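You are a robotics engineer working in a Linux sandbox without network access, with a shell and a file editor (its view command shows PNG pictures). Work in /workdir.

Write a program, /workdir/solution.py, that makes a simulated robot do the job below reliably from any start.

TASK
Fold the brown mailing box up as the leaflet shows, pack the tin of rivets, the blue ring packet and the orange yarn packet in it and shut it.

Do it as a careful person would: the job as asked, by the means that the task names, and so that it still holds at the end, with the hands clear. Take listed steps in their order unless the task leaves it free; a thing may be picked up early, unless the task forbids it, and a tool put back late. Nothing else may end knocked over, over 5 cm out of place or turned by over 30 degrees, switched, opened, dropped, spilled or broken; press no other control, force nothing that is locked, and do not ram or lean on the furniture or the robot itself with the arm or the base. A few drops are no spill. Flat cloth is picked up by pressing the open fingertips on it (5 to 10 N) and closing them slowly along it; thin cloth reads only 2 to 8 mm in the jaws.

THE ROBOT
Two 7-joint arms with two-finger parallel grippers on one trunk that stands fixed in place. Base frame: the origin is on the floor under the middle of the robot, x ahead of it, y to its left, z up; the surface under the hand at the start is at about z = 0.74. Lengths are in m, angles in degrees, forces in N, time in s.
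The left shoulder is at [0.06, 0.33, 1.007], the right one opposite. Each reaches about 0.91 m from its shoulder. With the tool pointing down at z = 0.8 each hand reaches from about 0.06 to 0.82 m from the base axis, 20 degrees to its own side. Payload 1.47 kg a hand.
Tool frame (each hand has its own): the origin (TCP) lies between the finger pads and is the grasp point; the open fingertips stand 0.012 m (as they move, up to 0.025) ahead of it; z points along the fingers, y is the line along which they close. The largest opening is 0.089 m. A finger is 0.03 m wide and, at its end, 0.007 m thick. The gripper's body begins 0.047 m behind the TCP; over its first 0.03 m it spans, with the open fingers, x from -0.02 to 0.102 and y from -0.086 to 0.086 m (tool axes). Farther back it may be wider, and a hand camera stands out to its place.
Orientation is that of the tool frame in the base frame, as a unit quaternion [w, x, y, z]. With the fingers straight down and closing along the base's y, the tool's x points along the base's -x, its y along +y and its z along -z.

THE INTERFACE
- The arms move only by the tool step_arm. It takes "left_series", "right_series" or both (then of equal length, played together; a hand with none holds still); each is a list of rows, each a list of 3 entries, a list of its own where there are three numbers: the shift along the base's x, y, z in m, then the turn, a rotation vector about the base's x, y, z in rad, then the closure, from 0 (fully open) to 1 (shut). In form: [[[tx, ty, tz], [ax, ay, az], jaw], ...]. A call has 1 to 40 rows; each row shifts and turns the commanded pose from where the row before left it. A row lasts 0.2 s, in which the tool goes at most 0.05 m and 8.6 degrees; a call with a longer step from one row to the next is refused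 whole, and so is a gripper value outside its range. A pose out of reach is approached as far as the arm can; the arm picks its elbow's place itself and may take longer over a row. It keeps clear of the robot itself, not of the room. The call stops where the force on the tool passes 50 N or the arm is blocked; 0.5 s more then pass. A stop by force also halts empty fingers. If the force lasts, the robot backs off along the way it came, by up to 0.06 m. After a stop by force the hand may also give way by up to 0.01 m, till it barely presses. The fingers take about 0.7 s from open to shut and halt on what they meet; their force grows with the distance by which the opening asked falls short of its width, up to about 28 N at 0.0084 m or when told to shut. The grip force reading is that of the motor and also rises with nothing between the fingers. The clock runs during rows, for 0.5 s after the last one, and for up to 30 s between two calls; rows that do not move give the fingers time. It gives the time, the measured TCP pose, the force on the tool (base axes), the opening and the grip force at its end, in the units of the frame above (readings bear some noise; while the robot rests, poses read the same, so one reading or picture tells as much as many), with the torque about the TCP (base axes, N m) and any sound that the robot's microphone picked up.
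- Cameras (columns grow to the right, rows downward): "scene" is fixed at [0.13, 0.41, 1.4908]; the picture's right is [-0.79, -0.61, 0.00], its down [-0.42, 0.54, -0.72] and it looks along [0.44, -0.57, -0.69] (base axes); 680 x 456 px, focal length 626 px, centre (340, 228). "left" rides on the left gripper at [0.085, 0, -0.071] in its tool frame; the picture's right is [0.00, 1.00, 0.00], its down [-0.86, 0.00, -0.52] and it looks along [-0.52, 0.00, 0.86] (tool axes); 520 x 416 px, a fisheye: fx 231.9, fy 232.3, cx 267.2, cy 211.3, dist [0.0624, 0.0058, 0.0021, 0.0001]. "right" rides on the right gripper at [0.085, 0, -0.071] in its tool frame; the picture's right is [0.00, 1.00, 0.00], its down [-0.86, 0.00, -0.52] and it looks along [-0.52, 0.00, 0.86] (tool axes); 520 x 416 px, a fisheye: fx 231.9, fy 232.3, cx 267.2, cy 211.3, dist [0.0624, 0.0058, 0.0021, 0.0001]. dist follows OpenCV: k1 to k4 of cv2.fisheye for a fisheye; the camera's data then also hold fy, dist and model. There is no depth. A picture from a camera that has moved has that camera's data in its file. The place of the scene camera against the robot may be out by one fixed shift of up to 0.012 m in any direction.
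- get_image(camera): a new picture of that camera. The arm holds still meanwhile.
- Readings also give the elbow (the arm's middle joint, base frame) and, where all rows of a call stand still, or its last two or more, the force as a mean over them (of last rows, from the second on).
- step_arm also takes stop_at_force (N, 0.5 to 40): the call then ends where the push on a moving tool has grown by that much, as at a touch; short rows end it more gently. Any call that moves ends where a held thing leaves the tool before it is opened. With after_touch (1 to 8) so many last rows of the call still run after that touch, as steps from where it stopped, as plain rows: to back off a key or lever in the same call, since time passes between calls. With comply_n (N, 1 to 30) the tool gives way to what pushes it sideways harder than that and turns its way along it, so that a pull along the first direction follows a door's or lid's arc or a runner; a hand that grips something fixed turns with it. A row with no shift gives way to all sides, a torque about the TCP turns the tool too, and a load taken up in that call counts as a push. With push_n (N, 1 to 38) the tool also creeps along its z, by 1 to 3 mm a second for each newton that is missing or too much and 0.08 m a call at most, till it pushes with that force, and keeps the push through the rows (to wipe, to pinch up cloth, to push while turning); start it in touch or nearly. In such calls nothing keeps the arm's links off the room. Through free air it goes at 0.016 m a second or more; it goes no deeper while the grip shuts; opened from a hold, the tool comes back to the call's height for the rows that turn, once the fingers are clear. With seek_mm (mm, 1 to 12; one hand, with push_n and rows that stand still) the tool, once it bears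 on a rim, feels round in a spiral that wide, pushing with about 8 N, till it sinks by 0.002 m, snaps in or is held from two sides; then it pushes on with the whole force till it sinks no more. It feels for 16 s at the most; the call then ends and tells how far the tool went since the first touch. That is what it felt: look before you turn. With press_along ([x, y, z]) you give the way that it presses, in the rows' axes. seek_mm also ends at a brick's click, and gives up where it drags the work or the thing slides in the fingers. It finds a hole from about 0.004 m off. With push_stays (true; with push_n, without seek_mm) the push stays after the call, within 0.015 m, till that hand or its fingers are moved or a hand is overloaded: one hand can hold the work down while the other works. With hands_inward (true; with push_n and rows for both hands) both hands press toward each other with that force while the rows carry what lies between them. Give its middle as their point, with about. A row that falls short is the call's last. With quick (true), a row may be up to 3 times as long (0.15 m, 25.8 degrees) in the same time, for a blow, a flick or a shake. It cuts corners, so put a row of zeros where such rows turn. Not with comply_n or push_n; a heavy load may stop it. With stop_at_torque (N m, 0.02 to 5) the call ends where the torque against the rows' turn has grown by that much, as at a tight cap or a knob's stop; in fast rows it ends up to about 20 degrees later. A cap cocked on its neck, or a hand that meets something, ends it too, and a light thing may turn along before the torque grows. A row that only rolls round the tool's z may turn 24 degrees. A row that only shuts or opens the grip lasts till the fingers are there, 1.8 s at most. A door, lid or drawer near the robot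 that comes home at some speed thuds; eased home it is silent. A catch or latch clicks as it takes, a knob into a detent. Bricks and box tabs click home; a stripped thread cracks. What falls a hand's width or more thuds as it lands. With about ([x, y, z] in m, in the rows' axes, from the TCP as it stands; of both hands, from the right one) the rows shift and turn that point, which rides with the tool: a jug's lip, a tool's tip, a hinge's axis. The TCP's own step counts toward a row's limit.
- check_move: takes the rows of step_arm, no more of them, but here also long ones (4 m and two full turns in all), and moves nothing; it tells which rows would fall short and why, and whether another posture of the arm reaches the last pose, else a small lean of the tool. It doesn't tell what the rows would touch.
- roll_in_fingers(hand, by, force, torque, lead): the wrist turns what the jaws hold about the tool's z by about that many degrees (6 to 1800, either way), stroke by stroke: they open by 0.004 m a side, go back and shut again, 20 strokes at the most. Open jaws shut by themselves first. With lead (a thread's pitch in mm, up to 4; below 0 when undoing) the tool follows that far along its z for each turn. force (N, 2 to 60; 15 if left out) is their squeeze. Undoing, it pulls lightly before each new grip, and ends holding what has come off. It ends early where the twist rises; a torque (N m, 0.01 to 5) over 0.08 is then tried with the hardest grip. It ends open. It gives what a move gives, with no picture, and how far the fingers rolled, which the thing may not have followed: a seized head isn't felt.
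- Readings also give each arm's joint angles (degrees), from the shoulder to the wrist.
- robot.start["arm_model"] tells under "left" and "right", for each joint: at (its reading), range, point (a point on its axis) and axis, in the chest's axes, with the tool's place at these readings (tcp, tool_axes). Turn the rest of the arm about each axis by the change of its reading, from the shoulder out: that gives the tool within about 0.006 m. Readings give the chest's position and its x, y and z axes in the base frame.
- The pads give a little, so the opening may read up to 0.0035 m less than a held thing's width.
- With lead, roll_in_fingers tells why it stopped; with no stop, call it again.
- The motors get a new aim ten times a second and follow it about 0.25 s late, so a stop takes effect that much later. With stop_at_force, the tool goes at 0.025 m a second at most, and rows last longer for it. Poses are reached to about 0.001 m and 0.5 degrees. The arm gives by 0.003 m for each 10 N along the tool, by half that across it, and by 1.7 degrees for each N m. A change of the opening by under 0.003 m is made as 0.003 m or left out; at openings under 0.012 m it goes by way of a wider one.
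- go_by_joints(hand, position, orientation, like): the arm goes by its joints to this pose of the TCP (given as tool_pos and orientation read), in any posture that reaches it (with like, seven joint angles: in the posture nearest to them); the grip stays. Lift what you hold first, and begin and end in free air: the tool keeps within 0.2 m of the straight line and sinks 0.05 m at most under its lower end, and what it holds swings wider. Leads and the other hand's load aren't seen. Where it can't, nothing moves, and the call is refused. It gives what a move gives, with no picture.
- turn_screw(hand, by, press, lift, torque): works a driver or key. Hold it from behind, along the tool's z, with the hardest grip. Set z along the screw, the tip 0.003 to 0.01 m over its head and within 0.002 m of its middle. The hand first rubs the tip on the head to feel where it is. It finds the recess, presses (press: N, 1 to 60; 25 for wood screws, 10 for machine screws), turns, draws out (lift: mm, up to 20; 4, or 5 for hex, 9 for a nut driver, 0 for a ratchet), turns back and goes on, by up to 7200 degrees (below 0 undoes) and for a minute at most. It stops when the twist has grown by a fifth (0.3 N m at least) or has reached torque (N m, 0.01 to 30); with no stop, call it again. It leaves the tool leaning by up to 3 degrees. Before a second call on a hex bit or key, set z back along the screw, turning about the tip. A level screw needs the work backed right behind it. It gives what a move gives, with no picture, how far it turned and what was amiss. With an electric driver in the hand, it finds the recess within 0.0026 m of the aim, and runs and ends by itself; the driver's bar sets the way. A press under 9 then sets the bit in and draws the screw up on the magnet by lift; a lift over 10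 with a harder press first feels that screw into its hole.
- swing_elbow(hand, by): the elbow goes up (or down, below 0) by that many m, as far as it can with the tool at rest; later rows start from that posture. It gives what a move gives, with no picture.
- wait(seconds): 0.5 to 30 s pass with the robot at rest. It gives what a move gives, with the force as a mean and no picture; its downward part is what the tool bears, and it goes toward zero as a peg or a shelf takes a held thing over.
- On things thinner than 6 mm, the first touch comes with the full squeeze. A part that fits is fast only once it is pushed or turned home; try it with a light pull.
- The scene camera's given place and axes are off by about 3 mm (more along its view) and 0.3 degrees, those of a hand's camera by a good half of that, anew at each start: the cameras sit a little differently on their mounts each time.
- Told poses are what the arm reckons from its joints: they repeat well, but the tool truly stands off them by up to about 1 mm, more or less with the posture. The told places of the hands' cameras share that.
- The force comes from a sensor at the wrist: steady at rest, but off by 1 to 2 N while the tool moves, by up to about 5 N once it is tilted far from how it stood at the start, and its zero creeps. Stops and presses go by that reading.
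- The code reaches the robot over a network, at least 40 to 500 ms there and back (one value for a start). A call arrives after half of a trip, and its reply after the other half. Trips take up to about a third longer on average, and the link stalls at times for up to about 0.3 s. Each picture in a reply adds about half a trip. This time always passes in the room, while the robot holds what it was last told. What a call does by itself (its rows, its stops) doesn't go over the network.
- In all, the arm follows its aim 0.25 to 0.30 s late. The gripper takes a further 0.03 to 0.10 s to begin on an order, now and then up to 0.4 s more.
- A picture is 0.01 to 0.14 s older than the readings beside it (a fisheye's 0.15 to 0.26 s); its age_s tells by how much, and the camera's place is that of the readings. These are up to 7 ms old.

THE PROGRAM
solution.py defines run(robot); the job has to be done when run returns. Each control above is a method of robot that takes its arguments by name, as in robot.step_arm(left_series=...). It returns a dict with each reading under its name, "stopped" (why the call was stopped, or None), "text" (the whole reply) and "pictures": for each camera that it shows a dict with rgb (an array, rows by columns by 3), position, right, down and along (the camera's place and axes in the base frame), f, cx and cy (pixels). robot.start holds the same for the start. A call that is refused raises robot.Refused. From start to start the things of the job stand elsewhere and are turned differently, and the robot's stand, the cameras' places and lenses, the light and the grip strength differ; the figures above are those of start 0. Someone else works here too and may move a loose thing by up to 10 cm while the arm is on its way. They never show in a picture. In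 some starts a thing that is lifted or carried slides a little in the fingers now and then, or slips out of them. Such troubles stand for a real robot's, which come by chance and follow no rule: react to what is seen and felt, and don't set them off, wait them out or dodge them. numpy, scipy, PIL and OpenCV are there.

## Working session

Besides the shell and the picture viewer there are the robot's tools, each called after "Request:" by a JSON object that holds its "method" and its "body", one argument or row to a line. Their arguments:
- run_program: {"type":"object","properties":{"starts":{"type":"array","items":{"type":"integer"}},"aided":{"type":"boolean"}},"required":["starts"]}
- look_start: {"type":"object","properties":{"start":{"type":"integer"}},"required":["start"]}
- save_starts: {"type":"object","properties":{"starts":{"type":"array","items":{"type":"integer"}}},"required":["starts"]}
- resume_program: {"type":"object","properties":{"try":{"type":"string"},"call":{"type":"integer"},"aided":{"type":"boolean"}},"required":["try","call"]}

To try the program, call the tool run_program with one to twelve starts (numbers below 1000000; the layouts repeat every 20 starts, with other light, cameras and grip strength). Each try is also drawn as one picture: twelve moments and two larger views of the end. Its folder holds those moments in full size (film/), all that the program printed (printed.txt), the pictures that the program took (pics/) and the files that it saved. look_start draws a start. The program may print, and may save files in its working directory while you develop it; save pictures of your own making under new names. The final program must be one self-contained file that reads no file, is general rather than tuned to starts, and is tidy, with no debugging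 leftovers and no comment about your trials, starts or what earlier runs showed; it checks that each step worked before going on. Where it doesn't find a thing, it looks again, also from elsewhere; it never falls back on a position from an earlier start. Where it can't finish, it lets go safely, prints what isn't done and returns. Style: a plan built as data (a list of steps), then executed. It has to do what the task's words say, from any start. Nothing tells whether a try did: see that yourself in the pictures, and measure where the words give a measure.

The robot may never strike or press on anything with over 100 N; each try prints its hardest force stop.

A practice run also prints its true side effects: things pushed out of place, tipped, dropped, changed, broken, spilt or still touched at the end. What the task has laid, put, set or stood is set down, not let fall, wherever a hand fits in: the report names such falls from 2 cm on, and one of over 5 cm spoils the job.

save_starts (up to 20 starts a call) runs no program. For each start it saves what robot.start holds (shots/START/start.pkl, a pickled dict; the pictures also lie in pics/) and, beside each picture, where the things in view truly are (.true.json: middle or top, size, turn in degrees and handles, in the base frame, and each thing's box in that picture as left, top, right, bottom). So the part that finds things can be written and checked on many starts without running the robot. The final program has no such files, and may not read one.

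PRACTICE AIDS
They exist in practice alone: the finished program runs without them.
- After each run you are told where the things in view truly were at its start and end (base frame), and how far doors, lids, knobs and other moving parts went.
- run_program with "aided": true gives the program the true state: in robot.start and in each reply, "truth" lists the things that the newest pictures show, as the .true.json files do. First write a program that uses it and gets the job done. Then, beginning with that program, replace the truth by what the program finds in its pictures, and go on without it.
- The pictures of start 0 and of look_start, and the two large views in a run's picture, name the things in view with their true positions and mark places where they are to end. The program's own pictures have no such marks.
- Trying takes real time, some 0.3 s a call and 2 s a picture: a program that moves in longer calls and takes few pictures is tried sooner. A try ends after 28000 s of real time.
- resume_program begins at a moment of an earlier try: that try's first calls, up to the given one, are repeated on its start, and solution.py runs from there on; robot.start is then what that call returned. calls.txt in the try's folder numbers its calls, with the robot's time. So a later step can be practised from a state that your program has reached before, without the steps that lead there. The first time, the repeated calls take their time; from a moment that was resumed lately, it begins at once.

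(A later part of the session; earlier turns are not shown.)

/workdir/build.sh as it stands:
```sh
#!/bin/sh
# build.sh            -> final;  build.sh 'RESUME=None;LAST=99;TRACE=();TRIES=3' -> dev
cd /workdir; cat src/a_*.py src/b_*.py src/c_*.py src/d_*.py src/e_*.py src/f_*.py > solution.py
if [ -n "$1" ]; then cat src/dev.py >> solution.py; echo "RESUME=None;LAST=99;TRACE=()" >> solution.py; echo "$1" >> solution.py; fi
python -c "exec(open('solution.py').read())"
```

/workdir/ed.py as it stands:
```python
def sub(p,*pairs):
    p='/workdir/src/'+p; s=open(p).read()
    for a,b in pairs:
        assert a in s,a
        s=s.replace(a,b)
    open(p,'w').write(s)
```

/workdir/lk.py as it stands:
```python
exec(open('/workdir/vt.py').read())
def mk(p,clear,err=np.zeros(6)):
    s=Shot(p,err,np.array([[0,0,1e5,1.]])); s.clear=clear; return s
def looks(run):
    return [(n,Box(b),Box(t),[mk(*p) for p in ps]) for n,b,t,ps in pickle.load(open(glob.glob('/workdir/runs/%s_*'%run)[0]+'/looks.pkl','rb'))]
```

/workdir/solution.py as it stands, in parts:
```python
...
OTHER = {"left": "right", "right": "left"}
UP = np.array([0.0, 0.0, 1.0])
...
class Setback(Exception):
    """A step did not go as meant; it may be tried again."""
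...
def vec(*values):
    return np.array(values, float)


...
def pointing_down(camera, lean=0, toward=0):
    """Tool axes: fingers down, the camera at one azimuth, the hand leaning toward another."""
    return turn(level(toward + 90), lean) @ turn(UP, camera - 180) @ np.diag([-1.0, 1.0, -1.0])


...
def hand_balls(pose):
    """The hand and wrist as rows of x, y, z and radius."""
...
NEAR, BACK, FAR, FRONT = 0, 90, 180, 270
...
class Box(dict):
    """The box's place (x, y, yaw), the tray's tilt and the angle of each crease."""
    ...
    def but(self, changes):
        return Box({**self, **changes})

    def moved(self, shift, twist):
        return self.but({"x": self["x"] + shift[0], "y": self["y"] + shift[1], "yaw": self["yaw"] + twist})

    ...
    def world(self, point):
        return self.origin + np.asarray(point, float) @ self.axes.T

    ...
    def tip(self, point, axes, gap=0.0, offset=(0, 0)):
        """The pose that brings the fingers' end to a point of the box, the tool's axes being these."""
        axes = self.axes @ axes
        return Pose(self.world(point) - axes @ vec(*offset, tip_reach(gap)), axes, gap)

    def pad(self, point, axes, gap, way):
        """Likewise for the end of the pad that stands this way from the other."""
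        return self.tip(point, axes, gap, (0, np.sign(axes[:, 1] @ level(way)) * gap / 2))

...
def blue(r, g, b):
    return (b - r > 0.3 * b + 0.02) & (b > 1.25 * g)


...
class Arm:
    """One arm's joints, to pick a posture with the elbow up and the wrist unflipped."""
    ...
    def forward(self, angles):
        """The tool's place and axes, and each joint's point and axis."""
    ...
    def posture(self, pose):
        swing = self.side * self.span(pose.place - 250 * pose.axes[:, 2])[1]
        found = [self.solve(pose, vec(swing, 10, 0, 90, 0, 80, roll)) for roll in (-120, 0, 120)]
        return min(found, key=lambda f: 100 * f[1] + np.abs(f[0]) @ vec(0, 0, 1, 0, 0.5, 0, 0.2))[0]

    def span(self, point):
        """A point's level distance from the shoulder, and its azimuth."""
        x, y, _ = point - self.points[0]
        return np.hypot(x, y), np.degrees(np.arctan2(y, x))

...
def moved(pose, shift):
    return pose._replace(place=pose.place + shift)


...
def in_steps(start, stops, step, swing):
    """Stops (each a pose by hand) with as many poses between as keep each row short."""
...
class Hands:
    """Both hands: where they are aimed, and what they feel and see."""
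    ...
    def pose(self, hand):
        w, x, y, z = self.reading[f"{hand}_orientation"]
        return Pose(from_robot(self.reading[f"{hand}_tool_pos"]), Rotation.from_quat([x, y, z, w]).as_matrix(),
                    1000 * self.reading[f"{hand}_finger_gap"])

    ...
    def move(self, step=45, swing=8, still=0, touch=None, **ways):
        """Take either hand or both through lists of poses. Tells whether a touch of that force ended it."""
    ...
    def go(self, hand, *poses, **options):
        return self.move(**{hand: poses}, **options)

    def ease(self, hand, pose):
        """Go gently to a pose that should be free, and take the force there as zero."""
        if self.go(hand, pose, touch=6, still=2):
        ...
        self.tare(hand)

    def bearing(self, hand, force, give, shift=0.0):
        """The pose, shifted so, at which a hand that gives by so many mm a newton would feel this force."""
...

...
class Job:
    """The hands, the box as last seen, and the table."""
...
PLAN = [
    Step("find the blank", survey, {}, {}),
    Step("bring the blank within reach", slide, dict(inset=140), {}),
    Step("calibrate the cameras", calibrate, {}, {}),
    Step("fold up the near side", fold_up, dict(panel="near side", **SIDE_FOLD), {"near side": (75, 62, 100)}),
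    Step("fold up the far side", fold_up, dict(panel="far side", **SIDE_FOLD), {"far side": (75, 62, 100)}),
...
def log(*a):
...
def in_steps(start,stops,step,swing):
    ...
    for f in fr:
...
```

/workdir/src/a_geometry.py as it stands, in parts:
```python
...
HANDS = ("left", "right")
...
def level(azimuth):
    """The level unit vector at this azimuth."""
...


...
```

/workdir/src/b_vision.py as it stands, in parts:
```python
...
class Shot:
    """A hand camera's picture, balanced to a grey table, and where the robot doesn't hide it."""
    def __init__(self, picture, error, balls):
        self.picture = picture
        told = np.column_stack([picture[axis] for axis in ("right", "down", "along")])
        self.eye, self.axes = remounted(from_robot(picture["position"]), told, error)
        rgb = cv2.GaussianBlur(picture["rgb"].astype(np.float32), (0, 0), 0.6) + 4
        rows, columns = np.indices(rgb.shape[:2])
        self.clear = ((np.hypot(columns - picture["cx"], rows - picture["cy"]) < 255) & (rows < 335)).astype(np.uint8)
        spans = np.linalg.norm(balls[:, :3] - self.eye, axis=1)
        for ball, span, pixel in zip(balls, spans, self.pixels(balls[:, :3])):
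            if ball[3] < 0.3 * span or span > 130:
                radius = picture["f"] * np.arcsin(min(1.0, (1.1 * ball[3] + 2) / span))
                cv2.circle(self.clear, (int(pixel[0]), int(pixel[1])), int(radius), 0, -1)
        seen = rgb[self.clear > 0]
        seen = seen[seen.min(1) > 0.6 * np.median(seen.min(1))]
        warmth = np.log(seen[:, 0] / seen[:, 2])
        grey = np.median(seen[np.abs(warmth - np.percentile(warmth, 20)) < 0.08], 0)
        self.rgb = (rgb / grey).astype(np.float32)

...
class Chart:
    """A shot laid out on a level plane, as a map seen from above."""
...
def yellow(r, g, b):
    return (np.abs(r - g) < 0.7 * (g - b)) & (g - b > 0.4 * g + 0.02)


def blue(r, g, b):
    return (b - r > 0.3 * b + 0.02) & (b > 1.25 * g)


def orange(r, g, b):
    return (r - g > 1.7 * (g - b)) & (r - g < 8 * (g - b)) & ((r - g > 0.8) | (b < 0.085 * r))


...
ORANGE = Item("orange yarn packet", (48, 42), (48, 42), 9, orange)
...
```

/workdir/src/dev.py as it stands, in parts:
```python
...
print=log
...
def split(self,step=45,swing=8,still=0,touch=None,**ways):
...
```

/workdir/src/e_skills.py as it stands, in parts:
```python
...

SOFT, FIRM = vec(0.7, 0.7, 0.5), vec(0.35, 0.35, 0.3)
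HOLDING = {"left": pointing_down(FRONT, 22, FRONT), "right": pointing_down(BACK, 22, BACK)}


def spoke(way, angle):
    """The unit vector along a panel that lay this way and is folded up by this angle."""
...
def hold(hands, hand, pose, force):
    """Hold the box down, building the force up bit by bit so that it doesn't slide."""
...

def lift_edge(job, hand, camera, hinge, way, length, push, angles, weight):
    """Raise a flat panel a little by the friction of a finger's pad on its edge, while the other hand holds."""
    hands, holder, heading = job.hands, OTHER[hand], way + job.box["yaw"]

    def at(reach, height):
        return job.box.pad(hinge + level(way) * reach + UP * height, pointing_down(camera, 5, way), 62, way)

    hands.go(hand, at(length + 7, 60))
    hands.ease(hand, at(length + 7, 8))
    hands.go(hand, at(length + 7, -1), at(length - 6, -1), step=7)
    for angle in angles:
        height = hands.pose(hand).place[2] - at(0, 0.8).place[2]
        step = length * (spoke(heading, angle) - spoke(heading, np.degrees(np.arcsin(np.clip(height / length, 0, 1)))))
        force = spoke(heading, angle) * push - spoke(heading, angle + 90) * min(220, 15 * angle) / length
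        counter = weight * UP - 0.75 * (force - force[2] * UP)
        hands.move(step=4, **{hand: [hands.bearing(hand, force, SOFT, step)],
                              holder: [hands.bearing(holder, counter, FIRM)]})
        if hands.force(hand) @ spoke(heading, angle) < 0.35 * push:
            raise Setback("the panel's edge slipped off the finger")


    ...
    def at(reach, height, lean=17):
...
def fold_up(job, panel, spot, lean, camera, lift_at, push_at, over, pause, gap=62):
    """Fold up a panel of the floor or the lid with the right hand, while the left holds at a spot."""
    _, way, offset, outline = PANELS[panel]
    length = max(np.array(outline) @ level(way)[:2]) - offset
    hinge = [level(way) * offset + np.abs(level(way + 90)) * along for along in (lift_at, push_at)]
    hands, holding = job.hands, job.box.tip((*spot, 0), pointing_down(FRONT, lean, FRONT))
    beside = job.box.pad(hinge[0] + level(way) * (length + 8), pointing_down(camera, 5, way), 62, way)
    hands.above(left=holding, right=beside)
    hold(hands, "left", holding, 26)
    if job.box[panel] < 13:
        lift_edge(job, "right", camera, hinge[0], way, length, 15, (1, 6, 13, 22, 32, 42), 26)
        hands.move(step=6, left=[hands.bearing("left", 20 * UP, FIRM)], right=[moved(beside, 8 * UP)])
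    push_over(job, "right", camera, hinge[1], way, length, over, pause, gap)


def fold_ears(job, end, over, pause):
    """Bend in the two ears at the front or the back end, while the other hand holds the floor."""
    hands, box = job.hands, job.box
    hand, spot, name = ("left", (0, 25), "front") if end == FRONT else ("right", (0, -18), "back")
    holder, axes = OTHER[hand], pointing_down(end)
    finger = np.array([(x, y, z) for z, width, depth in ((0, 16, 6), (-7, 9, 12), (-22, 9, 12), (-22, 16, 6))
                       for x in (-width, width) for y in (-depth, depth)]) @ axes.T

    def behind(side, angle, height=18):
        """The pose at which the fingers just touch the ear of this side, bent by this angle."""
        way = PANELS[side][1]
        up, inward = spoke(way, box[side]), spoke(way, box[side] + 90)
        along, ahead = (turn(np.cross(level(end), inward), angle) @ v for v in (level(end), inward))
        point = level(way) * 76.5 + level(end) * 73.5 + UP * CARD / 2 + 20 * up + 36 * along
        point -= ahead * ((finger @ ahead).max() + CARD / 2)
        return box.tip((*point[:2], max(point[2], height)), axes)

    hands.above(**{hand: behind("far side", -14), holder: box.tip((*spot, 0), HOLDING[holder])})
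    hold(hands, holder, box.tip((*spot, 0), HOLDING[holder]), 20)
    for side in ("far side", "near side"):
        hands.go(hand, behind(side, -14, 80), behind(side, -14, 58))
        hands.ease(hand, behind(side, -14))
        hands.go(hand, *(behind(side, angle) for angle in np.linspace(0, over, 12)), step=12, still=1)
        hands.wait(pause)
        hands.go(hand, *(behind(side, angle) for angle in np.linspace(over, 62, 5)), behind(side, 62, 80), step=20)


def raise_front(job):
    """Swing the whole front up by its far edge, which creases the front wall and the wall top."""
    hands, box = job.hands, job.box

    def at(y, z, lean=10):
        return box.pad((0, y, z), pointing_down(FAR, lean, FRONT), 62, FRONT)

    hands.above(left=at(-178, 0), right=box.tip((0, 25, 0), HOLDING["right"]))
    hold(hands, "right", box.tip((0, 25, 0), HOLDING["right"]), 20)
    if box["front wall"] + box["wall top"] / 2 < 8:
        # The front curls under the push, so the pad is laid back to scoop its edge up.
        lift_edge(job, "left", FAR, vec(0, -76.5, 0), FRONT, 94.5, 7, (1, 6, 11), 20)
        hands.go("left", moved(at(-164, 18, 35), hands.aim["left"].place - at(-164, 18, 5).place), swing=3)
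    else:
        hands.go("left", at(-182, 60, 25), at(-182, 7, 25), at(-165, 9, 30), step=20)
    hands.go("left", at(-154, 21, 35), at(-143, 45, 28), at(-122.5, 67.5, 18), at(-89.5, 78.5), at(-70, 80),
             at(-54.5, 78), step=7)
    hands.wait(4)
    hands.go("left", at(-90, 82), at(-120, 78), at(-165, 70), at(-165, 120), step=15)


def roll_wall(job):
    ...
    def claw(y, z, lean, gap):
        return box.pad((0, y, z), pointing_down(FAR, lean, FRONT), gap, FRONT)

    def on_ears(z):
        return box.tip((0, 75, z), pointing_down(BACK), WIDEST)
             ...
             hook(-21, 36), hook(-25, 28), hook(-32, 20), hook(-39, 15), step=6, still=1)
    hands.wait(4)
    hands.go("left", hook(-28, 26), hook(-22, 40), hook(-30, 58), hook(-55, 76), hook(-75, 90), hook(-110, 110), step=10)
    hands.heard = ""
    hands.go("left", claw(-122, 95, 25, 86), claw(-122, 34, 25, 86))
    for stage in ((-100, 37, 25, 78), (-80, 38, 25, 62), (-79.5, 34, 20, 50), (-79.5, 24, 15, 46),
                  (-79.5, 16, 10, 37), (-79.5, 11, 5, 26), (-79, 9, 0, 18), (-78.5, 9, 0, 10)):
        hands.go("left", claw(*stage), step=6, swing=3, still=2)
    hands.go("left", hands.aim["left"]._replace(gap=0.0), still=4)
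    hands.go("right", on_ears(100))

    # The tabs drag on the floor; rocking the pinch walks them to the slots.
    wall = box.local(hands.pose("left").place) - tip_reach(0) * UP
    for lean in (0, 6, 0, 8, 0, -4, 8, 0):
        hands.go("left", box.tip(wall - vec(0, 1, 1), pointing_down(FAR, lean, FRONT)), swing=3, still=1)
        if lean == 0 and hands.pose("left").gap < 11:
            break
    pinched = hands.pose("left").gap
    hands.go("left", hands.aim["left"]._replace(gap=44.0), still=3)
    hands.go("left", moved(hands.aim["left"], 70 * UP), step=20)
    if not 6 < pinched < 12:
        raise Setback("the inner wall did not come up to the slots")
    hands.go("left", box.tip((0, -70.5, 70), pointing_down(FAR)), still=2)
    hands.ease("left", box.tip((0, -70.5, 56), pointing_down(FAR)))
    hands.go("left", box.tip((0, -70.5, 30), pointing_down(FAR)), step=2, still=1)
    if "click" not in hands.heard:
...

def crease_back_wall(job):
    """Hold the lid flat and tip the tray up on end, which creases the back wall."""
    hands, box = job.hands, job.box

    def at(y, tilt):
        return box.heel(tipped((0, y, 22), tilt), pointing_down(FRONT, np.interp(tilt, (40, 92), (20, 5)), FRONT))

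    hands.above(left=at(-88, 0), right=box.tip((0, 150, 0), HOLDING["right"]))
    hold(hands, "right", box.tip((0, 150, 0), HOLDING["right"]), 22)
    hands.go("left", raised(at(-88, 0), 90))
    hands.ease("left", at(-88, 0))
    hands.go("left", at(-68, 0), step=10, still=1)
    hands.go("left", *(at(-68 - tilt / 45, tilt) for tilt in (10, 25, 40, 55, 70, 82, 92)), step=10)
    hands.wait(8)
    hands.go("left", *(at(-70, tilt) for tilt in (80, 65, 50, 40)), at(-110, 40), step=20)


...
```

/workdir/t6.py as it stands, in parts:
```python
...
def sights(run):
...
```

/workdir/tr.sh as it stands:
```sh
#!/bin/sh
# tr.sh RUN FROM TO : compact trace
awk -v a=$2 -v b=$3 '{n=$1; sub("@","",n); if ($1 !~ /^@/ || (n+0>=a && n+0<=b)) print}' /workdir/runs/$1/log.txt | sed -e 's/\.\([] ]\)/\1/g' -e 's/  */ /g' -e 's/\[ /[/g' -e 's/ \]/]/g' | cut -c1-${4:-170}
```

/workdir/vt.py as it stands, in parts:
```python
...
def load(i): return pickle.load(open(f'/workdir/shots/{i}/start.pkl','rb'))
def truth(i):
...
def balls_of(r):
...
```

Request:
{"method": "resume_program", "body": {
  "try": "051_start9",
  "call": 35,
  "aided": true
}}

```text
start 9: the program ran to its end; ended at 82 s after 13 calls; force stops 1, the hardest at 50 N; side effects: spares box is still touched; picture: runs/053_start9/film.png
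truly, at the start (base frame, m): brown mailing box middle [0.402, -0.054, 0.741], turned 178.0 degrees; tin of rivets middle [0.366, 0.262, 0.754], turned -78.0 degrees; brown mailing box inside top [0.402, -0.056, 0.743], turned 178.0 degrees; blue ring packet middle [0.444, 0.278, 0.754], turned -78.0 degrees; orange yarn packet middle [0.521, 0.294, 0.754], turned -78.0 degrees; brown mailing box left side middle [0.501, -0.058, 0.741], turned to 0.0 degrees (shut 90.0, open 0.0); brown mailing box left front ear middle [0.504, 0.044, 0.741], turned to -0.0 degrees (shut 90.0, open 0.0); brown mailing box front wall middle [0.405, 0.045, 0.741], turned to -0.0 degrees (shut 90.0, open 0.0); brown mailing box wall top middle [0.406, 0.071, 0.741], turned to -0.0 degrees (shut 90.0, open 0.0); brown mailing box inner wall middle [0.407, 0.096, 0.741], turned to 0.0 degrees (shut 90.0, open 0.0); box folding leaflet middle [0.702, -0.088, 0.873], turned -94.0 degrees; brown mailing box left back ear middle [0.497, -0.157, 0.741], turned to 0.0 degrees (shut 90.0, open 0.0); small picking board middle [0.444, 0.278, 0.743], turned -78.0 degrees; brown mailing box back wall middle [0.398, -0.154, 0.741], turned to -0.0 degrees (shut 90.0, open 0.0); brown mailing box right side middle [0.303, -0.051, 0.741], turned to 0.0 degrees (shut 90.0, open 0.0); brown mailing box right front ear middle [0.306, 0.051, 0.741], turned to -0.0 degrees (shut 90.0, open 0.0)
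truly, at the end (base frame, m): brown mailing box middle [0.417, -0.043, 0.741], turned -180.0 degrees; tin of rivets middle [0.366, 0.262, 0.754], turned -78.0 degrees; brown mailing box inside top [0.417, -0.044, 0.743], turned -180.0 degrees; blue ring packet middle [0.444, 0.278, 0.754], turned -78.0 degrees; orange yarn packet middle [0.521, 0.294, 0.754], turned -78.0 degrees; brown mailing box right side middle [0.318, -0.044, 0.742], turned to 0.0 degrees (shut 90.0, open 0.0); brown mailing box front wall middle [0.416, 0.056, 0.742], turned to 0.0 degrees (shut 90.0, open 0.0); brown mailing box right back ear middle [0.319, -0.142, 0.742], turned to 0.1 degrees (shut 90.0, open 0.0); brown mailing box wall top middle [0.416, 0.082, 0.742], turned to -0.0 degrees (shut 90.0, open 0.0); brown mailing box left side middle [0.516, -0.042, 0.742], turned to 0.1 degrees (shut 90.0, open 0.0); brown mailing box right front ear middle [0.317, 0.058, 0.742], turned to 0.0 degrees (shut 90.0, open 0.0); brown mailing box inner wall middle [0.416, 0.108, 0.742], turned to -0.0 degrees (shut 90.0, open 0.0); brown mailing box back wall middle [0.418, -0.142, 0.741], turned to -0.0 degrees (shut 90.0, open 0.0); brown mailing box left front ear middle [0.515, 0.06, 0.742], turned to 0.0 degrees (shut 90.0, open 0.0); brown mailing box left back ear middle [0.517, -0.141, 0.742], turned to 0.1 degrees (shut 90.0, open 0.0); brown mailing box right lid wing middle [0.329, -0.24, 0.742], turned to 0.2 degrees (shut 90.0, open 0.0)
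truly, parts that move: brown mailing box left side turns from 90 (shut) to 0 (open) degrees: 0 at the start, 0 to 0.1 on the way, 0.1 at the end; brown mailing box left front ear turns from 90 (shut) to 0 (open) degrees: -0 at the start, -0 to -0 on the way, 0 at the end; brown mailing box front wall turns from 90 (shut) to 0 (open) degrees: -0 at the start, -0 to -0 on the way, 0 at the end; brown mailing box wall top turns from 90 (shut) to 0 (open) degrees: -0 at the start, -0 to -0 on the way, -0 at the end; brown mailing box inner wall turns from 90 (shut) to 0 (open) degrees: 0 at the start, 0 to 0 on the way, -0 at the end; brown mailing box left back ear turns from 90 (shut) to 0 (open) degrees: 0 at the start, 0 to 0.1 on the way, 0.1 at the end; brown mailing box back wall turns from 90 (shut) to 0 (open) degrees: -0 at the start, -0 to -0 on the way, -0 at the end; brown mailing box right side turns from 90 (shut) to 0 (open) degrees: 0 at the start, 0 to 0 on the way, 0 at the end
```

```bash
cd /workdir && ./tr.sh 053_start9 38 60 230
```

```text
 @38 l[2 -17 60] g0 F[0.2 -0.2 -0.1] [18.3 12.1 23.2 134.4 31.1 23.3 102.7]err[-0.2 0.8] -0.1 
 @39 l[1 -18 9] g0 F[-0.1 -0.4 0.4] [18.3 20.7 24.1 134.1 33.6 15.2 98.1]err[-1.2 0.7] -0.3 
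 @40 l[1 -18 8] g0 F[1.6 -1.7 6.3] [18.4 20.7 24.1 134.1 33.6 15.1 98.1]err[-1.2 0.7] -0.3 
 @41 l[1 -18 8] g0 F[2.7 -2.6 14.1] [18.4 20.8 24.1 134.1 33.6 14.8 98]err[-1.2 0.7] -0.1 
 @42 l[0 -18 8] g0 F[5.3 -3.3 21.6] [18.3 20.9 24.2 134.2 33.8 14.5 97.8]err[-1.2 0.7] -0.1 
 @43 l[1 -18 8] g0 F[2.7 -0.7 21.9] [17.9 20.9 24.8 134.5 34.3 14 97.1]err[-1.2 0.7] -0.1 
 @44 l[0 -18 8] g0 F[1.6 -0.5 22.9] [17.8 20.8 25 134.6 34.5 13.7 96.9]err[-1.2 0.7] -0.1 
 @45 l[1 -18 8] g0 F[2 -0.4 23.3] [17.8 20.8 25 134.6 34.5 13.7 96.9]r[98 12 63] g62 F[0 -0.4 0] err[-1.2 0.7] -0.1 
 @46 l[0 -18 8] g0 F[1.7 -0.4 22.9] [17.8 20.9 25 134.6 34.5 13.7 96.9]r[98 12 11] g62 F[-0.1 -0.5 0] err[-1.2 0.7] -0.1 
 @47 l[0 -18 8] g0 F[1.3 -0.3 22.8] [17.8 20.9 25 134.6 34.5 13.7 96.8]r[88 11 3] g64 F[7.1 1.6 10.3] err[-1.2 0.7] -0.1 
 @48 ['stopped in row 3 (left hand): the force on the tool passed its limit at 50 N (the readings are from after the stop); the commanded pose is now the measured one']
 @48 l[0 -18 9] g0 F[0.3 -0.7 2.1] [17.6 20.6 25.3 135.1 35.2 13 96.4]r[86 11 3] g63 F[0.3 2.5 4.2] err[-4.2 0.7] 0.3 
Could not fold up the near side: stopped in row 3 (left hand): the force on the tool passed its limit at 50 N (the readings are from after the stop); the commanded pose is now the measured one
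3 up the near side @35 t82 [413 -42 180] ag[] cl22 F23/13 j4 126/132 j5 35/28 j6 13/22 j7 111/159 | err[-4.2 0.7] 0.3 
GAVE UP
```

```bash
cd /workdir && cat t12.py; cat t6.py | head -30; python - <<'E'
import pickle,numpy as np,cv2
S=pickle.load(open('/workdir/runs/051_start0/sights.pkl','rb'))
S=[s for s in S if 'orange' in s[1]]
ims=[s[5][0][0]['rgb'] for s in S[:4]]
cv2.imwrite('/tmp/a.png',np.vstack([np.hstack(ims[:2]),np.hstack(ims[2:4])])[...,::-1])
E
```

```text
exec(open('/workdir/t6.py').read().split("if __name__")[0])
def rep(tag,it,shots,t,mid,reach):
    r=sight(it,shots,mid,reach)
    e=np.array(t['centre'][:2])*1000-r.place[:2] if r else None
    ye=abs(wrap(2*(t['yaw']-r.yaw))/2) if r and it is not TIN else 0
    if r is None or np.abs(e).max()>lim or ye>6: print(tag,it.name[:4],reach,e,ye,r and round(r.misfit,2))
    else: good.append((*e,r.misfit))
good=[]; lim=7
for i in range(20):
    r=load(i); T=truth(i); sh=[Shot(r['pictures'][h],np.zeros(6),balls_of(r)) for h in HANDS]
    for it in ITEMS:
        t=T[it.name]; c=np.array(t['centre'])*1000-[0,0,740]
        vis=any(Chart(s,c[:2]-30,c[:2]+30,3,15).seen.all() for s in sh)
        if vis or sight(it,sh,vec(550,50,0),420): rep(i,it,sh,t,vec(550,50,0),420)
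print(len(good),np.abs(good).max(0)); good=[]; lim=5
for run in sys.argv[1:]:
    for n,name,mid,reach,t,shots in sights(run):
        if t: rep('%s@%d'%(run,n),[i for i in ITEMS if i.name==name][0],shots,t,mid,reach)
print(len(good),np.abs(good).max(0))
exec(open('/workdir/lk.py').read())
def sights(run):
    out=[]
    for n,name,mid,reach,t,ps in pickle.load(open(f'/workdir/runs/{run}/sights.pkl','rb')):
        shots=[]
        for p,c,eye,axes in ps:
            s=mk(p,np.unpackbits(c).reshape(416,520)); s.eye,s.axes=eye,axes; shots.append(s)
        out.append((n,name,mid,reach,t,shots))
    return out
if __name__=='__main__':
    S=sights('045_start3'); ims=[]
    for k in (1,2,5):
        n,name,mid,reach,t,shots=S[k]; ims.append(shots[0].picture['rgb'])
    for k in (1,2,5):
        n,name,mid,reach,t,shots=S[k]
        c=Chart(shots[0],(440,-60),(700,150),.5,15); hue=np.log(c.rgb[...,:2]/c.rgb[...,1:]); im=draw(c)
        m=sum(cv2.inRange(hue,*it.hues)//255*v for it,v in zip(ITEMS,(80,160,250)))
        im2=np.dstack([m.T[::-1,::-1]]*3); ims.append(cv2.resize(np.hstack([im,im2]),None,fx=.62,fy=.62))
        print(np.median(hue[190:230,260:300].reshape(-1,2),0))
    save(ims,3)
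```

View /tmp/a.png

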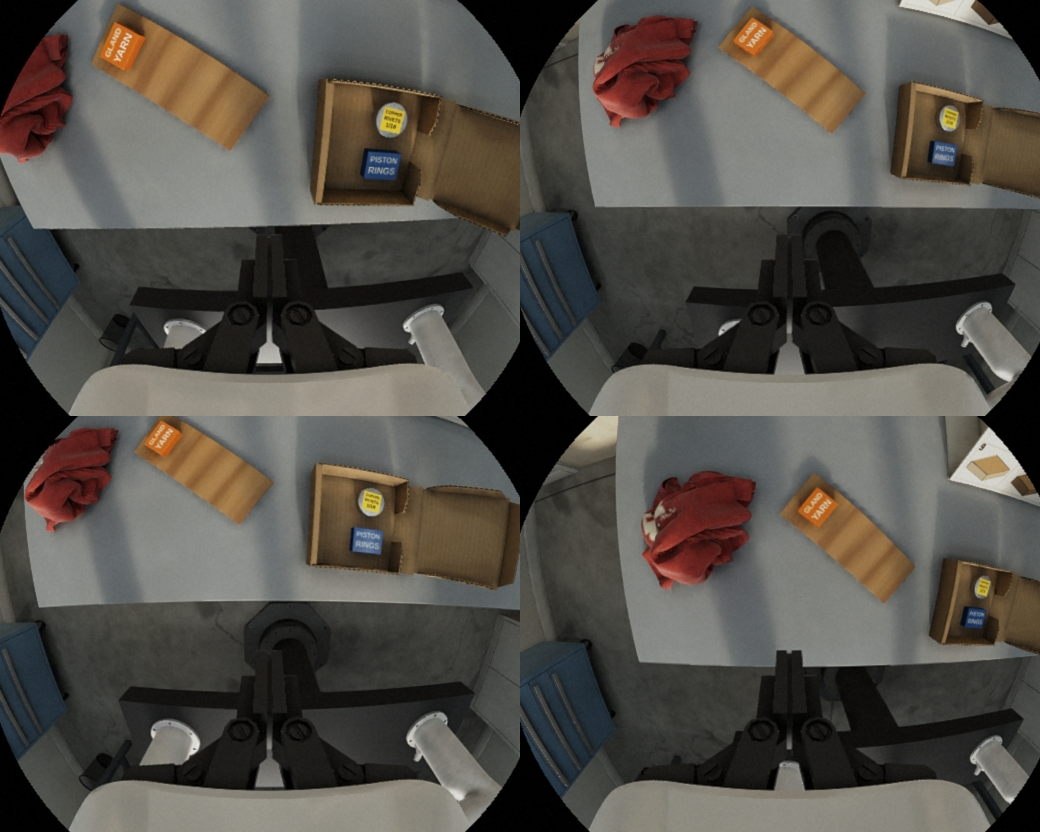

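```bash
cd /workdir && cat > t13.py <<'E'
exec(open('/workdir/t6.py').read().split("if __name__")[0])
import glob
rows=[]
def stats(tag,s,t,board):
    c=np.array(t['centre'])*1000-[0,0,740]
    ch=Chart(s,c[:2]-14,c[:2]+14,1,23)
    if not ch.seen.all(): return
    L=(ch.rgb**2.2).reshape(-1,3); k=L[:,2]/L[:,0]; L=L[k<np.percentile(k,35)]; o=np.median(L,0)
    out=[tag,o]
    if board:
        p=np.array(board['centre'])*1000; a=board['yaw']
        pts=[]
        for d in (-38,38):
            q=p[:2]+level(a+90)[:2]*d; ch=Chart(s,q-4,q+4,1,6); pts.append((ch.rgb**2.2).reshape(-1,3))
        out.append(np.median(np.vstack(pts),0))
    rows.append(out)
for i in range(20):
    r=load(i); T=truth(i)
    for h in HANDS[:1]: stats(i,Shot(r['pictures'][h],np.zeros(6),balls_of(r)),T[ORANGE.name],T.get('small picking board'))
for run in ('051_start0','051_start15','046_start9','045_start3'):
    for n,name,mid,reach,t,shots in [s for s in sights(run) if 'oran' in s[1]][:3]:
        stats(run+'@%d'%n,shots[0],t,None)
f=lambda v:'r%.2f (r-g)/(g-b)=%.1f b/r=%.3f g/r=%.2f'%(v[0],(v[0]-v[1])/(v[1]-v[2]),v[2]/v[0],v[1]/v[0])
for r in rows: print(r[0],' | '.join(f(v) for v in r[1:]))
S=[s for s in sights('051_start0') if 'oran' in s[1]]; ims=[]
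for k in (0,3):
    c=Chart(S[k][5][0],(560,100),(760,340),.5,15); m=orange(*cv2.split(c.rgb**2.2))
    ims+= [np.clip(c.rgb*130,0,255).astype(np.uint8),np.dstack([m.astype(np.uint8)*255]*3)]
    print(f(np.median((c.rgb**2.2)[200:240,130:170].reshape(-1,3),0)))
cv2.imwrite('/tmp/a.png',cv2.resize(np.hstack(ims)[...,::-1],None,fx=.6,fy=.6))
E
python t13.py
```

```text
0 r2.44 (r-g)/(g-b)=2.7 b/r=0.054 g/r=0.31 | r0.79 (r-g)/(g-b)=1.7 b/r=0.196 g/r=0.49
1 r1.87 (r-g)/(g-b)=2.8 b/r=0.035 g/r=0.29 | r0.69 (r-g)/(g-b)=1.6 b/r=0.201 g/r=0.50
2 r2.05 (r-g)/(g-b)=3.2 b/r=0.079 g/r=0.30 | r0.78 (r-g)/(g-b)=1.6 b/r=0.235 g/r=0.53
3 r2.28 (r-g)/(g-b)=2.4 b/r=0.067 g/r=0.34 | r0.87 (r-g)/(g-b)=1.6 b/r=0.200 g/r=0.51
4 r2.40 (r-g)/(g-b)=2.5 b/r=0.083 g/r=0.34 | r1.00 (r-g)/(g-b)=1.5 b/r=0.214 g/r=0.53
5 r1.99 (r-g)/(g-b)=2.7 b/r=0.065 g/r=0.32 | r0.68 (r-g)/(g-b)=1.6 b/r=0.217 g/r=0.52
6 r2.08 (r-g)/(g-b)=3.0 b/r=0.039 g/r=0.28 | r0.70 (r-g)/(g-b)=1.5 b/r=0.212 g/r=0.53
7 r2.18 (r-g)/(g-b)=2.9 b/r=0.042 g/r=0.29 | r0.86 (r-g)/(g-b)=1.5 b/r=0.220 g/r=0.53
8 r2.27 (r-g)/(g-b)=3.4 b/r=0.048 g/r=0.26 | r0.78 (r-g)/(g-b)=1.3 b/r=0.204 g/r=0.55
9 r2.07 (r-g)/(g-b)=3.1 b/r=0.058 g/r=0.29 | r0.76 (r-g)/(g-b)=1.6 b/r=0.192 g/r=0.50
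10 r1.99 (r-g)/(g-b)=2.4 b/r=0.064 g/r=0.34 | r0.83 (r-g)/(g-b)=1.5 b/r=0.223 g/r=0.53
11 r1.78 (r-g)/(g-b)=1.8 b/r=0.112 g/r=0.43
12 r1.80 (r-g)/(g-b)=2.7 b/r=0.047 g/r=0.30
13 r2.15 (r-g)/(g-b)=3.0 b/r=0.051 g/r=0.29 | r0.83 (r-g)/(g-b)=1.6 b/r=0.186 g/r=0.50
14 r2.03 (r-g)/(g-b)=1.9 b/r=0.121 g/r=0.42
15 r2.82 (r-g)/(g-b)=2.9 b/r=0.200 g/r=0.40 | r1.07 (r-g)/(g-b)=1.7 b/r=0.295 g/r=0.55
16 r1.66 (r-g)/(g-b)=1.8 b/r=0.118 g/r=0.43
17 r1.99 (r-g)/(g-b)=1.8 b/r=0.104 g/r=0.42 | r0.81 (r-g)/(g-b)=1.5 b/r=0.215 g/r=0.53
18 r1.91 (r-g)/(g-b)=3.3 b/r=0.042 g/r=0.27 | r0.71 (r-g)/(g-b)=0.9 b/r=0.268 g/r=0.66
19 r2.41 (r-g)/(g-b)=2.7 b/r=0.071 g/r=0.32 | r0.77 (r-g)/(g-b)=6.1 b/r=0.616 g/r=0.67
051_start0@377 r3.90 (r-g)/(g-b)=3.4 b/r=0.022 g/r=0.24
051_start0@381 r3.87 (r-g)/(g-b)=3.1 b/r=0.038 g/r=0.27
051_start0@385 r4.26 (r-g)/(g-b)=3.1 b/r=0.040 g/r=0.28
051_start15@443 r2.47 (r-g)/(g-b)=3.6 b/r=0.019 g/r=0.23
051_start15@447 r2.50 (r-g)/(g-b)=3.0 b/r=0.191 g/r=0.39
051_start15@449 r2.05 (r-g)/(g-b)=3.8 b/r=0.067 g/r=0.26
046_start9@347 r2.13 (r-g)/(g-b)=3.5 b/r=0.034 g/r=0.25
046_start9@351 r2.24 (r-g)/(g-b)=3.5 b/r=0.049 g/r=0.26
046_start9@353 r2.16 (r-g)/(g-b)=3.6 b/r=0.055 g/r=0.26
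r2.44 (r-g)/(g-b)=1.6 b/r=0.162 g/r=0.48
r1.93 (r-g)/(g-b)=1.7 b/r=0.167 g/r=0.47
```

View /tmp/a.png

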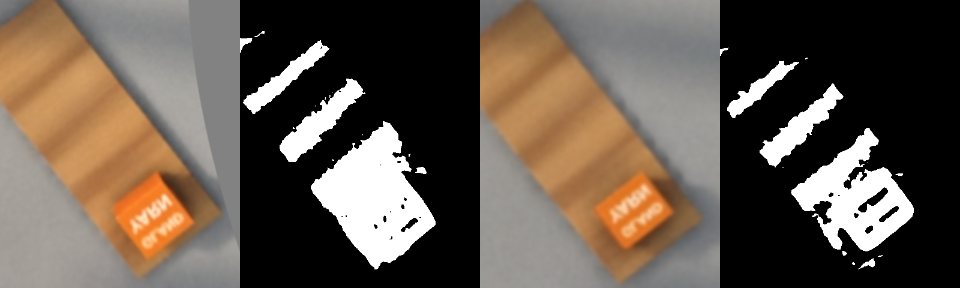

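```bash
cd /workdir && python - <<'E'
from ed import sub
sub('b_vision.py',
("""        grey = np.median(seen[np.abs(warmth - np.percentile(warmth, 20)) < 0.08], 0)
""","""        grey = np.percentile(seen[np.abs(warmth - np.percentile(warmth, 20)) < 0.08], 70, axis=0)
"""),
("""    return (r - g > 1.7 * (g - b)) & (r - g < 8 * (g - b)) & ((r - g > 0.8) | (b < 0.085 * r))
""","""    strength = (r - g) * ((r - g > 1.7 * (g - b)) & (r - g < 8 * (g - b)))
    return (strength > max(0.7, 0.45 * strength.max())) | ((strength > 0) & (b < 0.085 * r))
"""))
sub('e_skills.py',
("""    hands.go(hand, at(length + 7, -1), at(length - 6, -1), step=7)
    for angle in angles:
""","""    hands.go(hand, at(length + 7, -1), at(length - 6, -1), step=7)
    hands.go(holder, hands.bearing(holder, HOLD * UP - 0.6 * PUSH * level(heading), FIRM), step=3)
    for angle in angles:
"""),
("def lift_edge(job, hand, camera, hinge, way, length, push, angles, weight):","def lift_edge(job, hand, camera, hinge, way, length, angles):"),
("force = spoke(heading, angle) * push -","force = spoke(heading, angle) * PUSH -"),
("counter = weight * UP - 0.75","counter = HOLD * UP - 0.75"),
("""< 0.35 * push:
            raise Setback("the panel's edge slipped off the finger")
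""","""< 0.35 * PUSH:
            raise Setback("the panel's edge slipped off the finger")
    hands.move(step=6, **{hand: [at(length + 8, 8 + height / 2)], holder: [hands.bearing(holder, 20 * UP, FIRM)]})
"""),
("""    hold(hands, "left", holding, 26)
    if job.box[panel] < 13:
        lift_edge(job, "right", camera, hinge[0], way, length, 15, (1, 6, 13, 22, 32, 42), 26)
        hands.move(step=6, left=[hands.bearing("left", 20 * UP, FIRM)], right=[moved(beside, 8 * UP)])
""","""    hold(hands, "left", holding, HOLD)
    if job.box[panel] < 13:
        lift_edge(job, "right", camera, hinge[0], way, length, (1, 6, 13, 22, 32, 42))
"""),
("SOFT, FIRM = vec(0.7, 0.7, 0.5), vec(0.35, 0.35, 0.3)\n","SOFT, FIRM = vec(0.7, 0.7, 0.5), vec(0.35, 0.35, 0.3)\nHOLD, PUSH = 26, 15\n"),
("""    hold(hands, "right", box.tip((0, 25, 0), HOLDING["right"]), 20)
    if box["front wall"] + box["wall top"] / 2 < 8:
        # The front curls under the push, so the pad is laid back to scoop its edge up.
        lift_edge(job, "left", FAR, vec(0, -76.5, 0), FRONT, 94.5, 7, (1, 6, 11), 20)
        hands.go("left", moved(at(-164, 18, 35), hands.aim["left"].place - at(-164, 18, 5).place), swing=3)
    else:
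        hands.go("left", at(-182, 60, 25), at(-182, 7, 25), at(-165, 9, 30), step=20)
    hands.go("left", at(-154, 21, 35), at(-143, 45, 28), at(-122.5, 67.5, 18), at(-89.5, 78.5), at(-70, 80),
             at(-54.5, 78), step=7)
""","""    hold(hands, "right", box.tip((0, 25, 0), HOLDING["right"]), HOLD)
    if 2 * box["front wall"] + box["wall top"] < 13:
        lift_edge(job, "left", FAR, vec(0, -124.5, 0), FRONT, 46.5, (1, 6, 13, 22, 32, 42, 52))
    else:
        hands.go("left", at(-180, 60, 20))
    hands.go("left", at(-180, 5, 20), at(-158, 5, 25), at(-150, 18, 30), step=10)
    hands.go("left", at(-141, 42, 28), at(-121, 64, 18), at(-89.5, 75), at(-70, 76), at(-56, 74), step=7)
"""),
("""    hands.go("left", hands.aim["left"]._replace(gap=0.0), still=4)
    hands.go("right", on_ears(100))
""","""    hands.go("left", hands.aim["left"]._replace(gap=0.0), still=4)
    hands.go("right", on_ears(100))
"""),
)
s=open('src/e_skills.py').read()
a=s.index('    pinched = hands.pose("left").gap'); b=s.index('def crease_back_wall')
s=s[:a]+'''    if not 6 < hands.pose("left").gap < 12:
        raise Setback("the inner wall did not come up to the slots")

    # The tabs go down into the slots under the right hand as the pinch lets go.
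    hands.go("right", on_top(100), on_top(68), step=25, still=2)
    hands.ease("right", on_top(58))
    hands.go("right", on_top(44), step=3)
    for _ in range(3):
        hands.go("right", hands.bearing("right", 24 * UP, FIRM * UP), step=3)
    hands.go("left", hands.aim["left"]._replace(gap=30.0), still=3)
    hands.go("right", hands.bearing("right", 26 * UP, FIRM * UP), step=2, still=1)
    hands.move(step=20, left=[moved(hands.aim["left"], 70 * UP)], right=[on_top(100)])
    if "click" not in hands.heard:
        raise Setback("the tabs did not click into their slots")


'''+s[b:]
s=s.replace('''        return box.pad((0, y, z), pointing_down(FAR, lean, FRONT), gap, FRONT)

''','''        return box.pad((-25, y, z), pointing_down(FAR, lean, FRONT), gap, FRONT)

    def on_top(z):
        return box.tip((55, -66, z), pointing_down(BACK, 20, 55))

''')
open('src/e_skills.py','w').write(s)
E
./build.sh; python t12.py 051_start0 051_start15 046_start9 045_start3
cat > t14.py <<'E'
exec(open('/workdir/solution.py').read())
def cl(a,b):
    A,B=hand_balls(a),hand_balls(b); return (np.linalg.norm(A[:,None,:3]-B[None,:,:3],axis=2)-A[:,3][:,None]-B[:,3][None]).min()
box=Box()
for xl in (0,-15,-25,-35):
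  for lean,tw in ((12,90),(20,90),(20,55),(25,90),(15,45)):
    l=box.tip((xl,-73,9),pointing_down(FAR),10); l2=box.tip((xl,-73,9),pointing_down(FAR),30)
    print(xl,lean,tw,[round(cl(q,box.tip((55,-66,z),pointing_down(BACK,lean,tw)))) for q in (l,l2) for z in (46,100)],end=' | ')
  print()
E
python t14.py
```

```text
60 [6.08 5.14 0.23]
051_start15@423 blue 420 [ 0.54 -6.69] 0.6900634765625 0.04
051_start15@427 blue 140 [ 5.59 -1.44] 89.88865280151367 0.19
046_start9@323 blue 420 [-4. -4.] 12.0 0.08
58 [4.   4.81 0.2 ]
0 12 90 [-33, -36, -33, -36] | 0 20 90 [-27, -31, -27, -31] | 0 20 55 [-17, -19, -17, -19] | 0 25 90 [-25, -26, -25, -26] | 0 15 45 [-19, -21, -19, -21] | 
-15 12 90 [-19, -23, -19, -23] | -15 20 90 [-14, -20, -14, -20] | -15 20 55 [-3, -6, -3, -6] | -15 25 90 [-12, -16, -12, -16] | -15 15 45 [-5, -8, -5, -8] | 
-25 12 90 [-9, -13, -9, -13] | -25 20 90 [-5, -11, -5, -11] | -25 20 55 [7, 4, 7, 4] | -25 25 90 [-3, -8, -2, -8] | -25 15 45 [5, 2, 5, 2] | 
-35 12 90 [0, -3, 0, -3] | -35 20 90 [5, -1, 5, -1] | -35 20 55 [16, 13, 16, 13] | -35 25 90 [7, 1, 7, 1] | -35 15 45 [15, 11, 15, 12] | 
```

```bash
cd /workdir && cat > t14.py <<'E'
exec(open('/workdir/solution.py').read())
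def cl(a,b):
    A,B=hand_balls(a),hand_balls(b); return (np.linalg.norm(A[:,None,:3]-B[None,:,:3],axis=2)-A[:,3][:,None]-B[:,3][None]).min()
box=Box()
for xl in (-45,-50):
  for lean,tw in ((0,90),(6,45),(8,70),(12,70)):
    l=box.tip((xl,-73,9),pointing_down(FAR),30)
    print(xl,lean,tw,[round(cl(l,box.tip((62,-66,z),pointing_down(BACK,lean,tw)))) for z in (46,70,100)],end=' | ')
  print()
E
python t14.py; cat > /tmp/v.py <<'E'
exec(open('/workdir/t6.py').read().split("if __name__")[0])
ims=[]
for run,k in (('051_start15',427),('051_start15',429)):
  for n,name,mid,reach,t,shots in sights(run):
    if n==k:
        c=Chart(shots[0],mid-60,mid+60,.4,15); m=blue(*cv2.split(c.rgb**2.2))
        ims+= [np.clip(c.rgb*150,0,255).astype(np.uint8),np.dstack([m.astype(np.uint8)*255]*3)]
cv2.imwrite('/tmp/a.png',np.hstack(ims)[...,::-1])
E
python /tmp/v.py
```

```text
-45 0 90 [3, 6, 8] | -45 6 45 [24, 21, 18] | -45 8 70 [21, 19, 17] | -45 12 70 [24, 21, 19] | 
-50 0 90 [8, 11, 13] | -50 6 45 [29, 26, 23] | -50 8 70 [26, 24, 22] | -50 12 70 [29, 26, 24] | 
```

View /tmp/a.png

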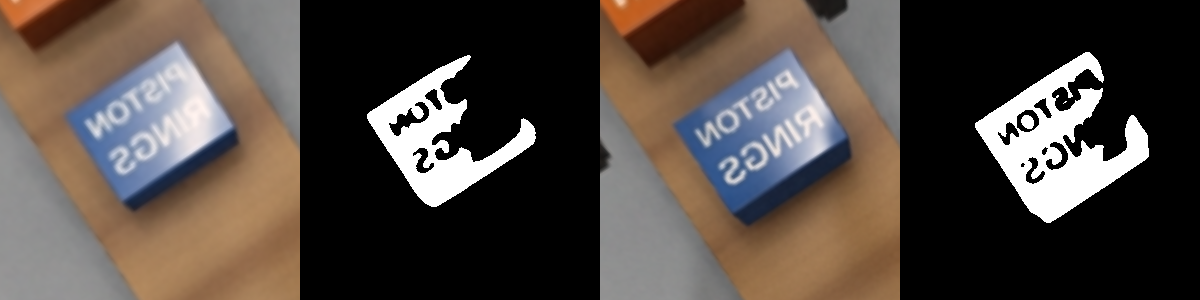

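```bash
cd /workdir && python - <<'E'
from ed import sub
sub('b_vision.py',
("    return (b - r > 0.3 * b + 0.02) & (b > 1.25 * g)","    return (b - r > 0.3 * np.minimum(b, 1) + 0.02) & (b - g > 0.2 * np.minimum(b, 1))"),
("(g - b > 0.4 * g + 0.02)","(g - b > 0.4 * np.minimum(g, 1.5) + 0.02)"))
sub('e_skills.py',
("box.pad((-25, y, z), pointing_down(FAR, lean, FRONT), gap, FRONT)","box.pad((-45, y, z), pointing_down(FAR, lean, FRONT), gap, FRONT)"),
("box.tip((55, -66, z), pointing_down(BACK, 20, 55))","box.tip((62, -68, z), pointing_down(BACK, 6, 45))"),
("""    holder, axes = OTHER[hand], pointing_down(end)
""","""    lean = np.clip((hands.arms[hand].span(box.world(110 * level(end)))[0] - 560) / 4, 0, 28)
    holder, axes = OTHER[hand], pointing_down(end, lean, end)
"""),
("return box.tip((*point[:2], max(point[2], height)), axes)","return box.tip((*point[:2], max(point[2], height + lean / 6)), axes)"),
)
E
./build.sh; python t12.py 051_start0 051_start15 046_start9 045_start3
cat > dry.py <<'E'
# dry run: least elbow bend (j4) / IK miss / least j6 per step for given box places
import sys,pickle
exec(open('/workdir/solution.py').read().split('# ======================= DEV')[0])
start=pickle.load(open('/workdir/shots/0/start.pkl','rb'))
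class Dry(Hands):
    def __init__(s):
        s.arms={h:Arm(h,start) for h in HANDS}; s.reading=start; s.aim={h:Hands.pose(s,h) for h in HANDS}; s.heard=''; s.log={h:[] for h in HANDS}; s.cl=999
    def pose(s,h): return s.aim[h]._replace(gap=9.0)
    def force(s,h): return s.f
    def tare(s,h): pass
    def wait(s,t): pass
    def bearing(s,h,force,give,shift=0.0): s.f=force; return moved(s.aim[h],shift)
    def ease(s,h,p): s.go(h,p)
    def move(s,step=45,swing=8,still=0,touch=None,**ways):
        s.heard='click'
        for f in in_steps(s.aim,[dict(zip(ways,p)) for p in zip(*ways.values())],60,30):
            s.aim={**s.aim,**f}
            A,B=(hand_balls(s.aim[h]) for h in HANDS); s.cl=min(s.cl,(np.linalg.norm(A[:,None,:3]-B[None,:,:3],axis=2)-A[:,3][:,None]-B[:,3][None]).min())
            for h,p in f.items():
                q=s.arms[h].posture(p); s.log[h].append((np.linalg.norm(s.arms[h].forward(q)[0]-p.place),q[3],q[5],abs(q[6])))
        return True
def dry(x,y,steps):
    job=Job.__new__(Job); job.hands=Dry(); job.box=Box(x=x,y=y,yaw=180); job.hands.f=vec(0,0,20); out=[]
    for k,st in enumerate(PLAN):
        if k in steps:
            H=job.hands; H.aim={'left':job.box.tip((10,-140,220),pointing_down(FAR)),'right':job.box.tip((10,120,220),pointing_down(FAR))}; H.log={h:[] for h in HANDS}; H.cl=999
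            try: st.action(job,**st.settings)
            except Setback as e: out.append('!'+str(e)[:20])
            out.append('%d:'%k+'/'.join(('MISS%.0f'%np.max(np.array(v)[:,0]) if np.max(np.array(v)[:,0])>2 else '%.0f'%np.min(np.array(v)[:,1])) for v in H.log.values())+' c%.0f'%H.cl)
        job.box=job.box.but({n:a[0] for n,a in st.result.items()})
    print(x,y,'  '.join(out))
if __name__=='__main__':
    for x,y in ((552,-245),(545,-300),(500,-236),(560,-117)): dry(x,y,(3,4,5,6,7,8))
    for x,y in ((520,-160),(520,-220),(470,-160)): dry(x,y,(10,11,12,13,14,18))
E
time python dry.py
```

```text
60 [6.08 5.14 0.23]
051_start15@423 blue 420 [ 0.89 -6.98] 1.5085220336914062 0.03
60 [4.   4.81 0.2 ]
552 -245 !the panel's edge sli  3:51/112 c23  !the panel's edge sli  4:51/77 c23  5:51/84 c53  6:40/107 c73  !the panel's edge sli  7:60/107 c96  8:MISS14/112 c12
545 -300 !the panel's edge sli  3:33/112 c23  !the panel's edge sli  4:33/81 c23  5:33/85 c53  6:33/107 c73  !the panel's edge sli  7:49/107 c96  8:MISS42/112 c12
500 -236 !the panel's edge sli  3:73/123 c23  !the panel's edge sli  4:73/93 c23  5:73/99 c53  6:60/119 c72  !the panel's edge sli  7:78/119 c96  8:57/123 c12
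560 -117 !the panel's edge sli  3:82/108 c23  !the panel's edge sli  4:82/62 c23  5:82/78 c53  6:51/104 c71  !the panel's edge sli  7:87/104 c96  8:72/107 c12
520 -160 10:MISS11/115 c70  !the panel's edge sli  11:MISS29/118 c7  !the panel's edge sli  12:MISS29/92 c7  !the panel's edge sli  13:MISS21/108 c21  14:69/118 c146  18:89/113 c96
520 -220 10:MISS49/113 c70  !the panel's edge sli  11:MISS70/119 c7  !the panel's edge sli  12:MISS70/90 c7  !the panel's edge sli  13:MISS64/104 c21  14:43/115 c146  18:77/107 c96
470 -160 10:51/125 c70  !the panel's edge sli  11:23/128 c7  !the panel's edge sli  12:23/106 c7  !the panel's edge sli  13:38/119 c21  14:82/128 c146  18:100/123 c96
real	1m28.161s
user	1m28.261s
sys	0m0.084s
```

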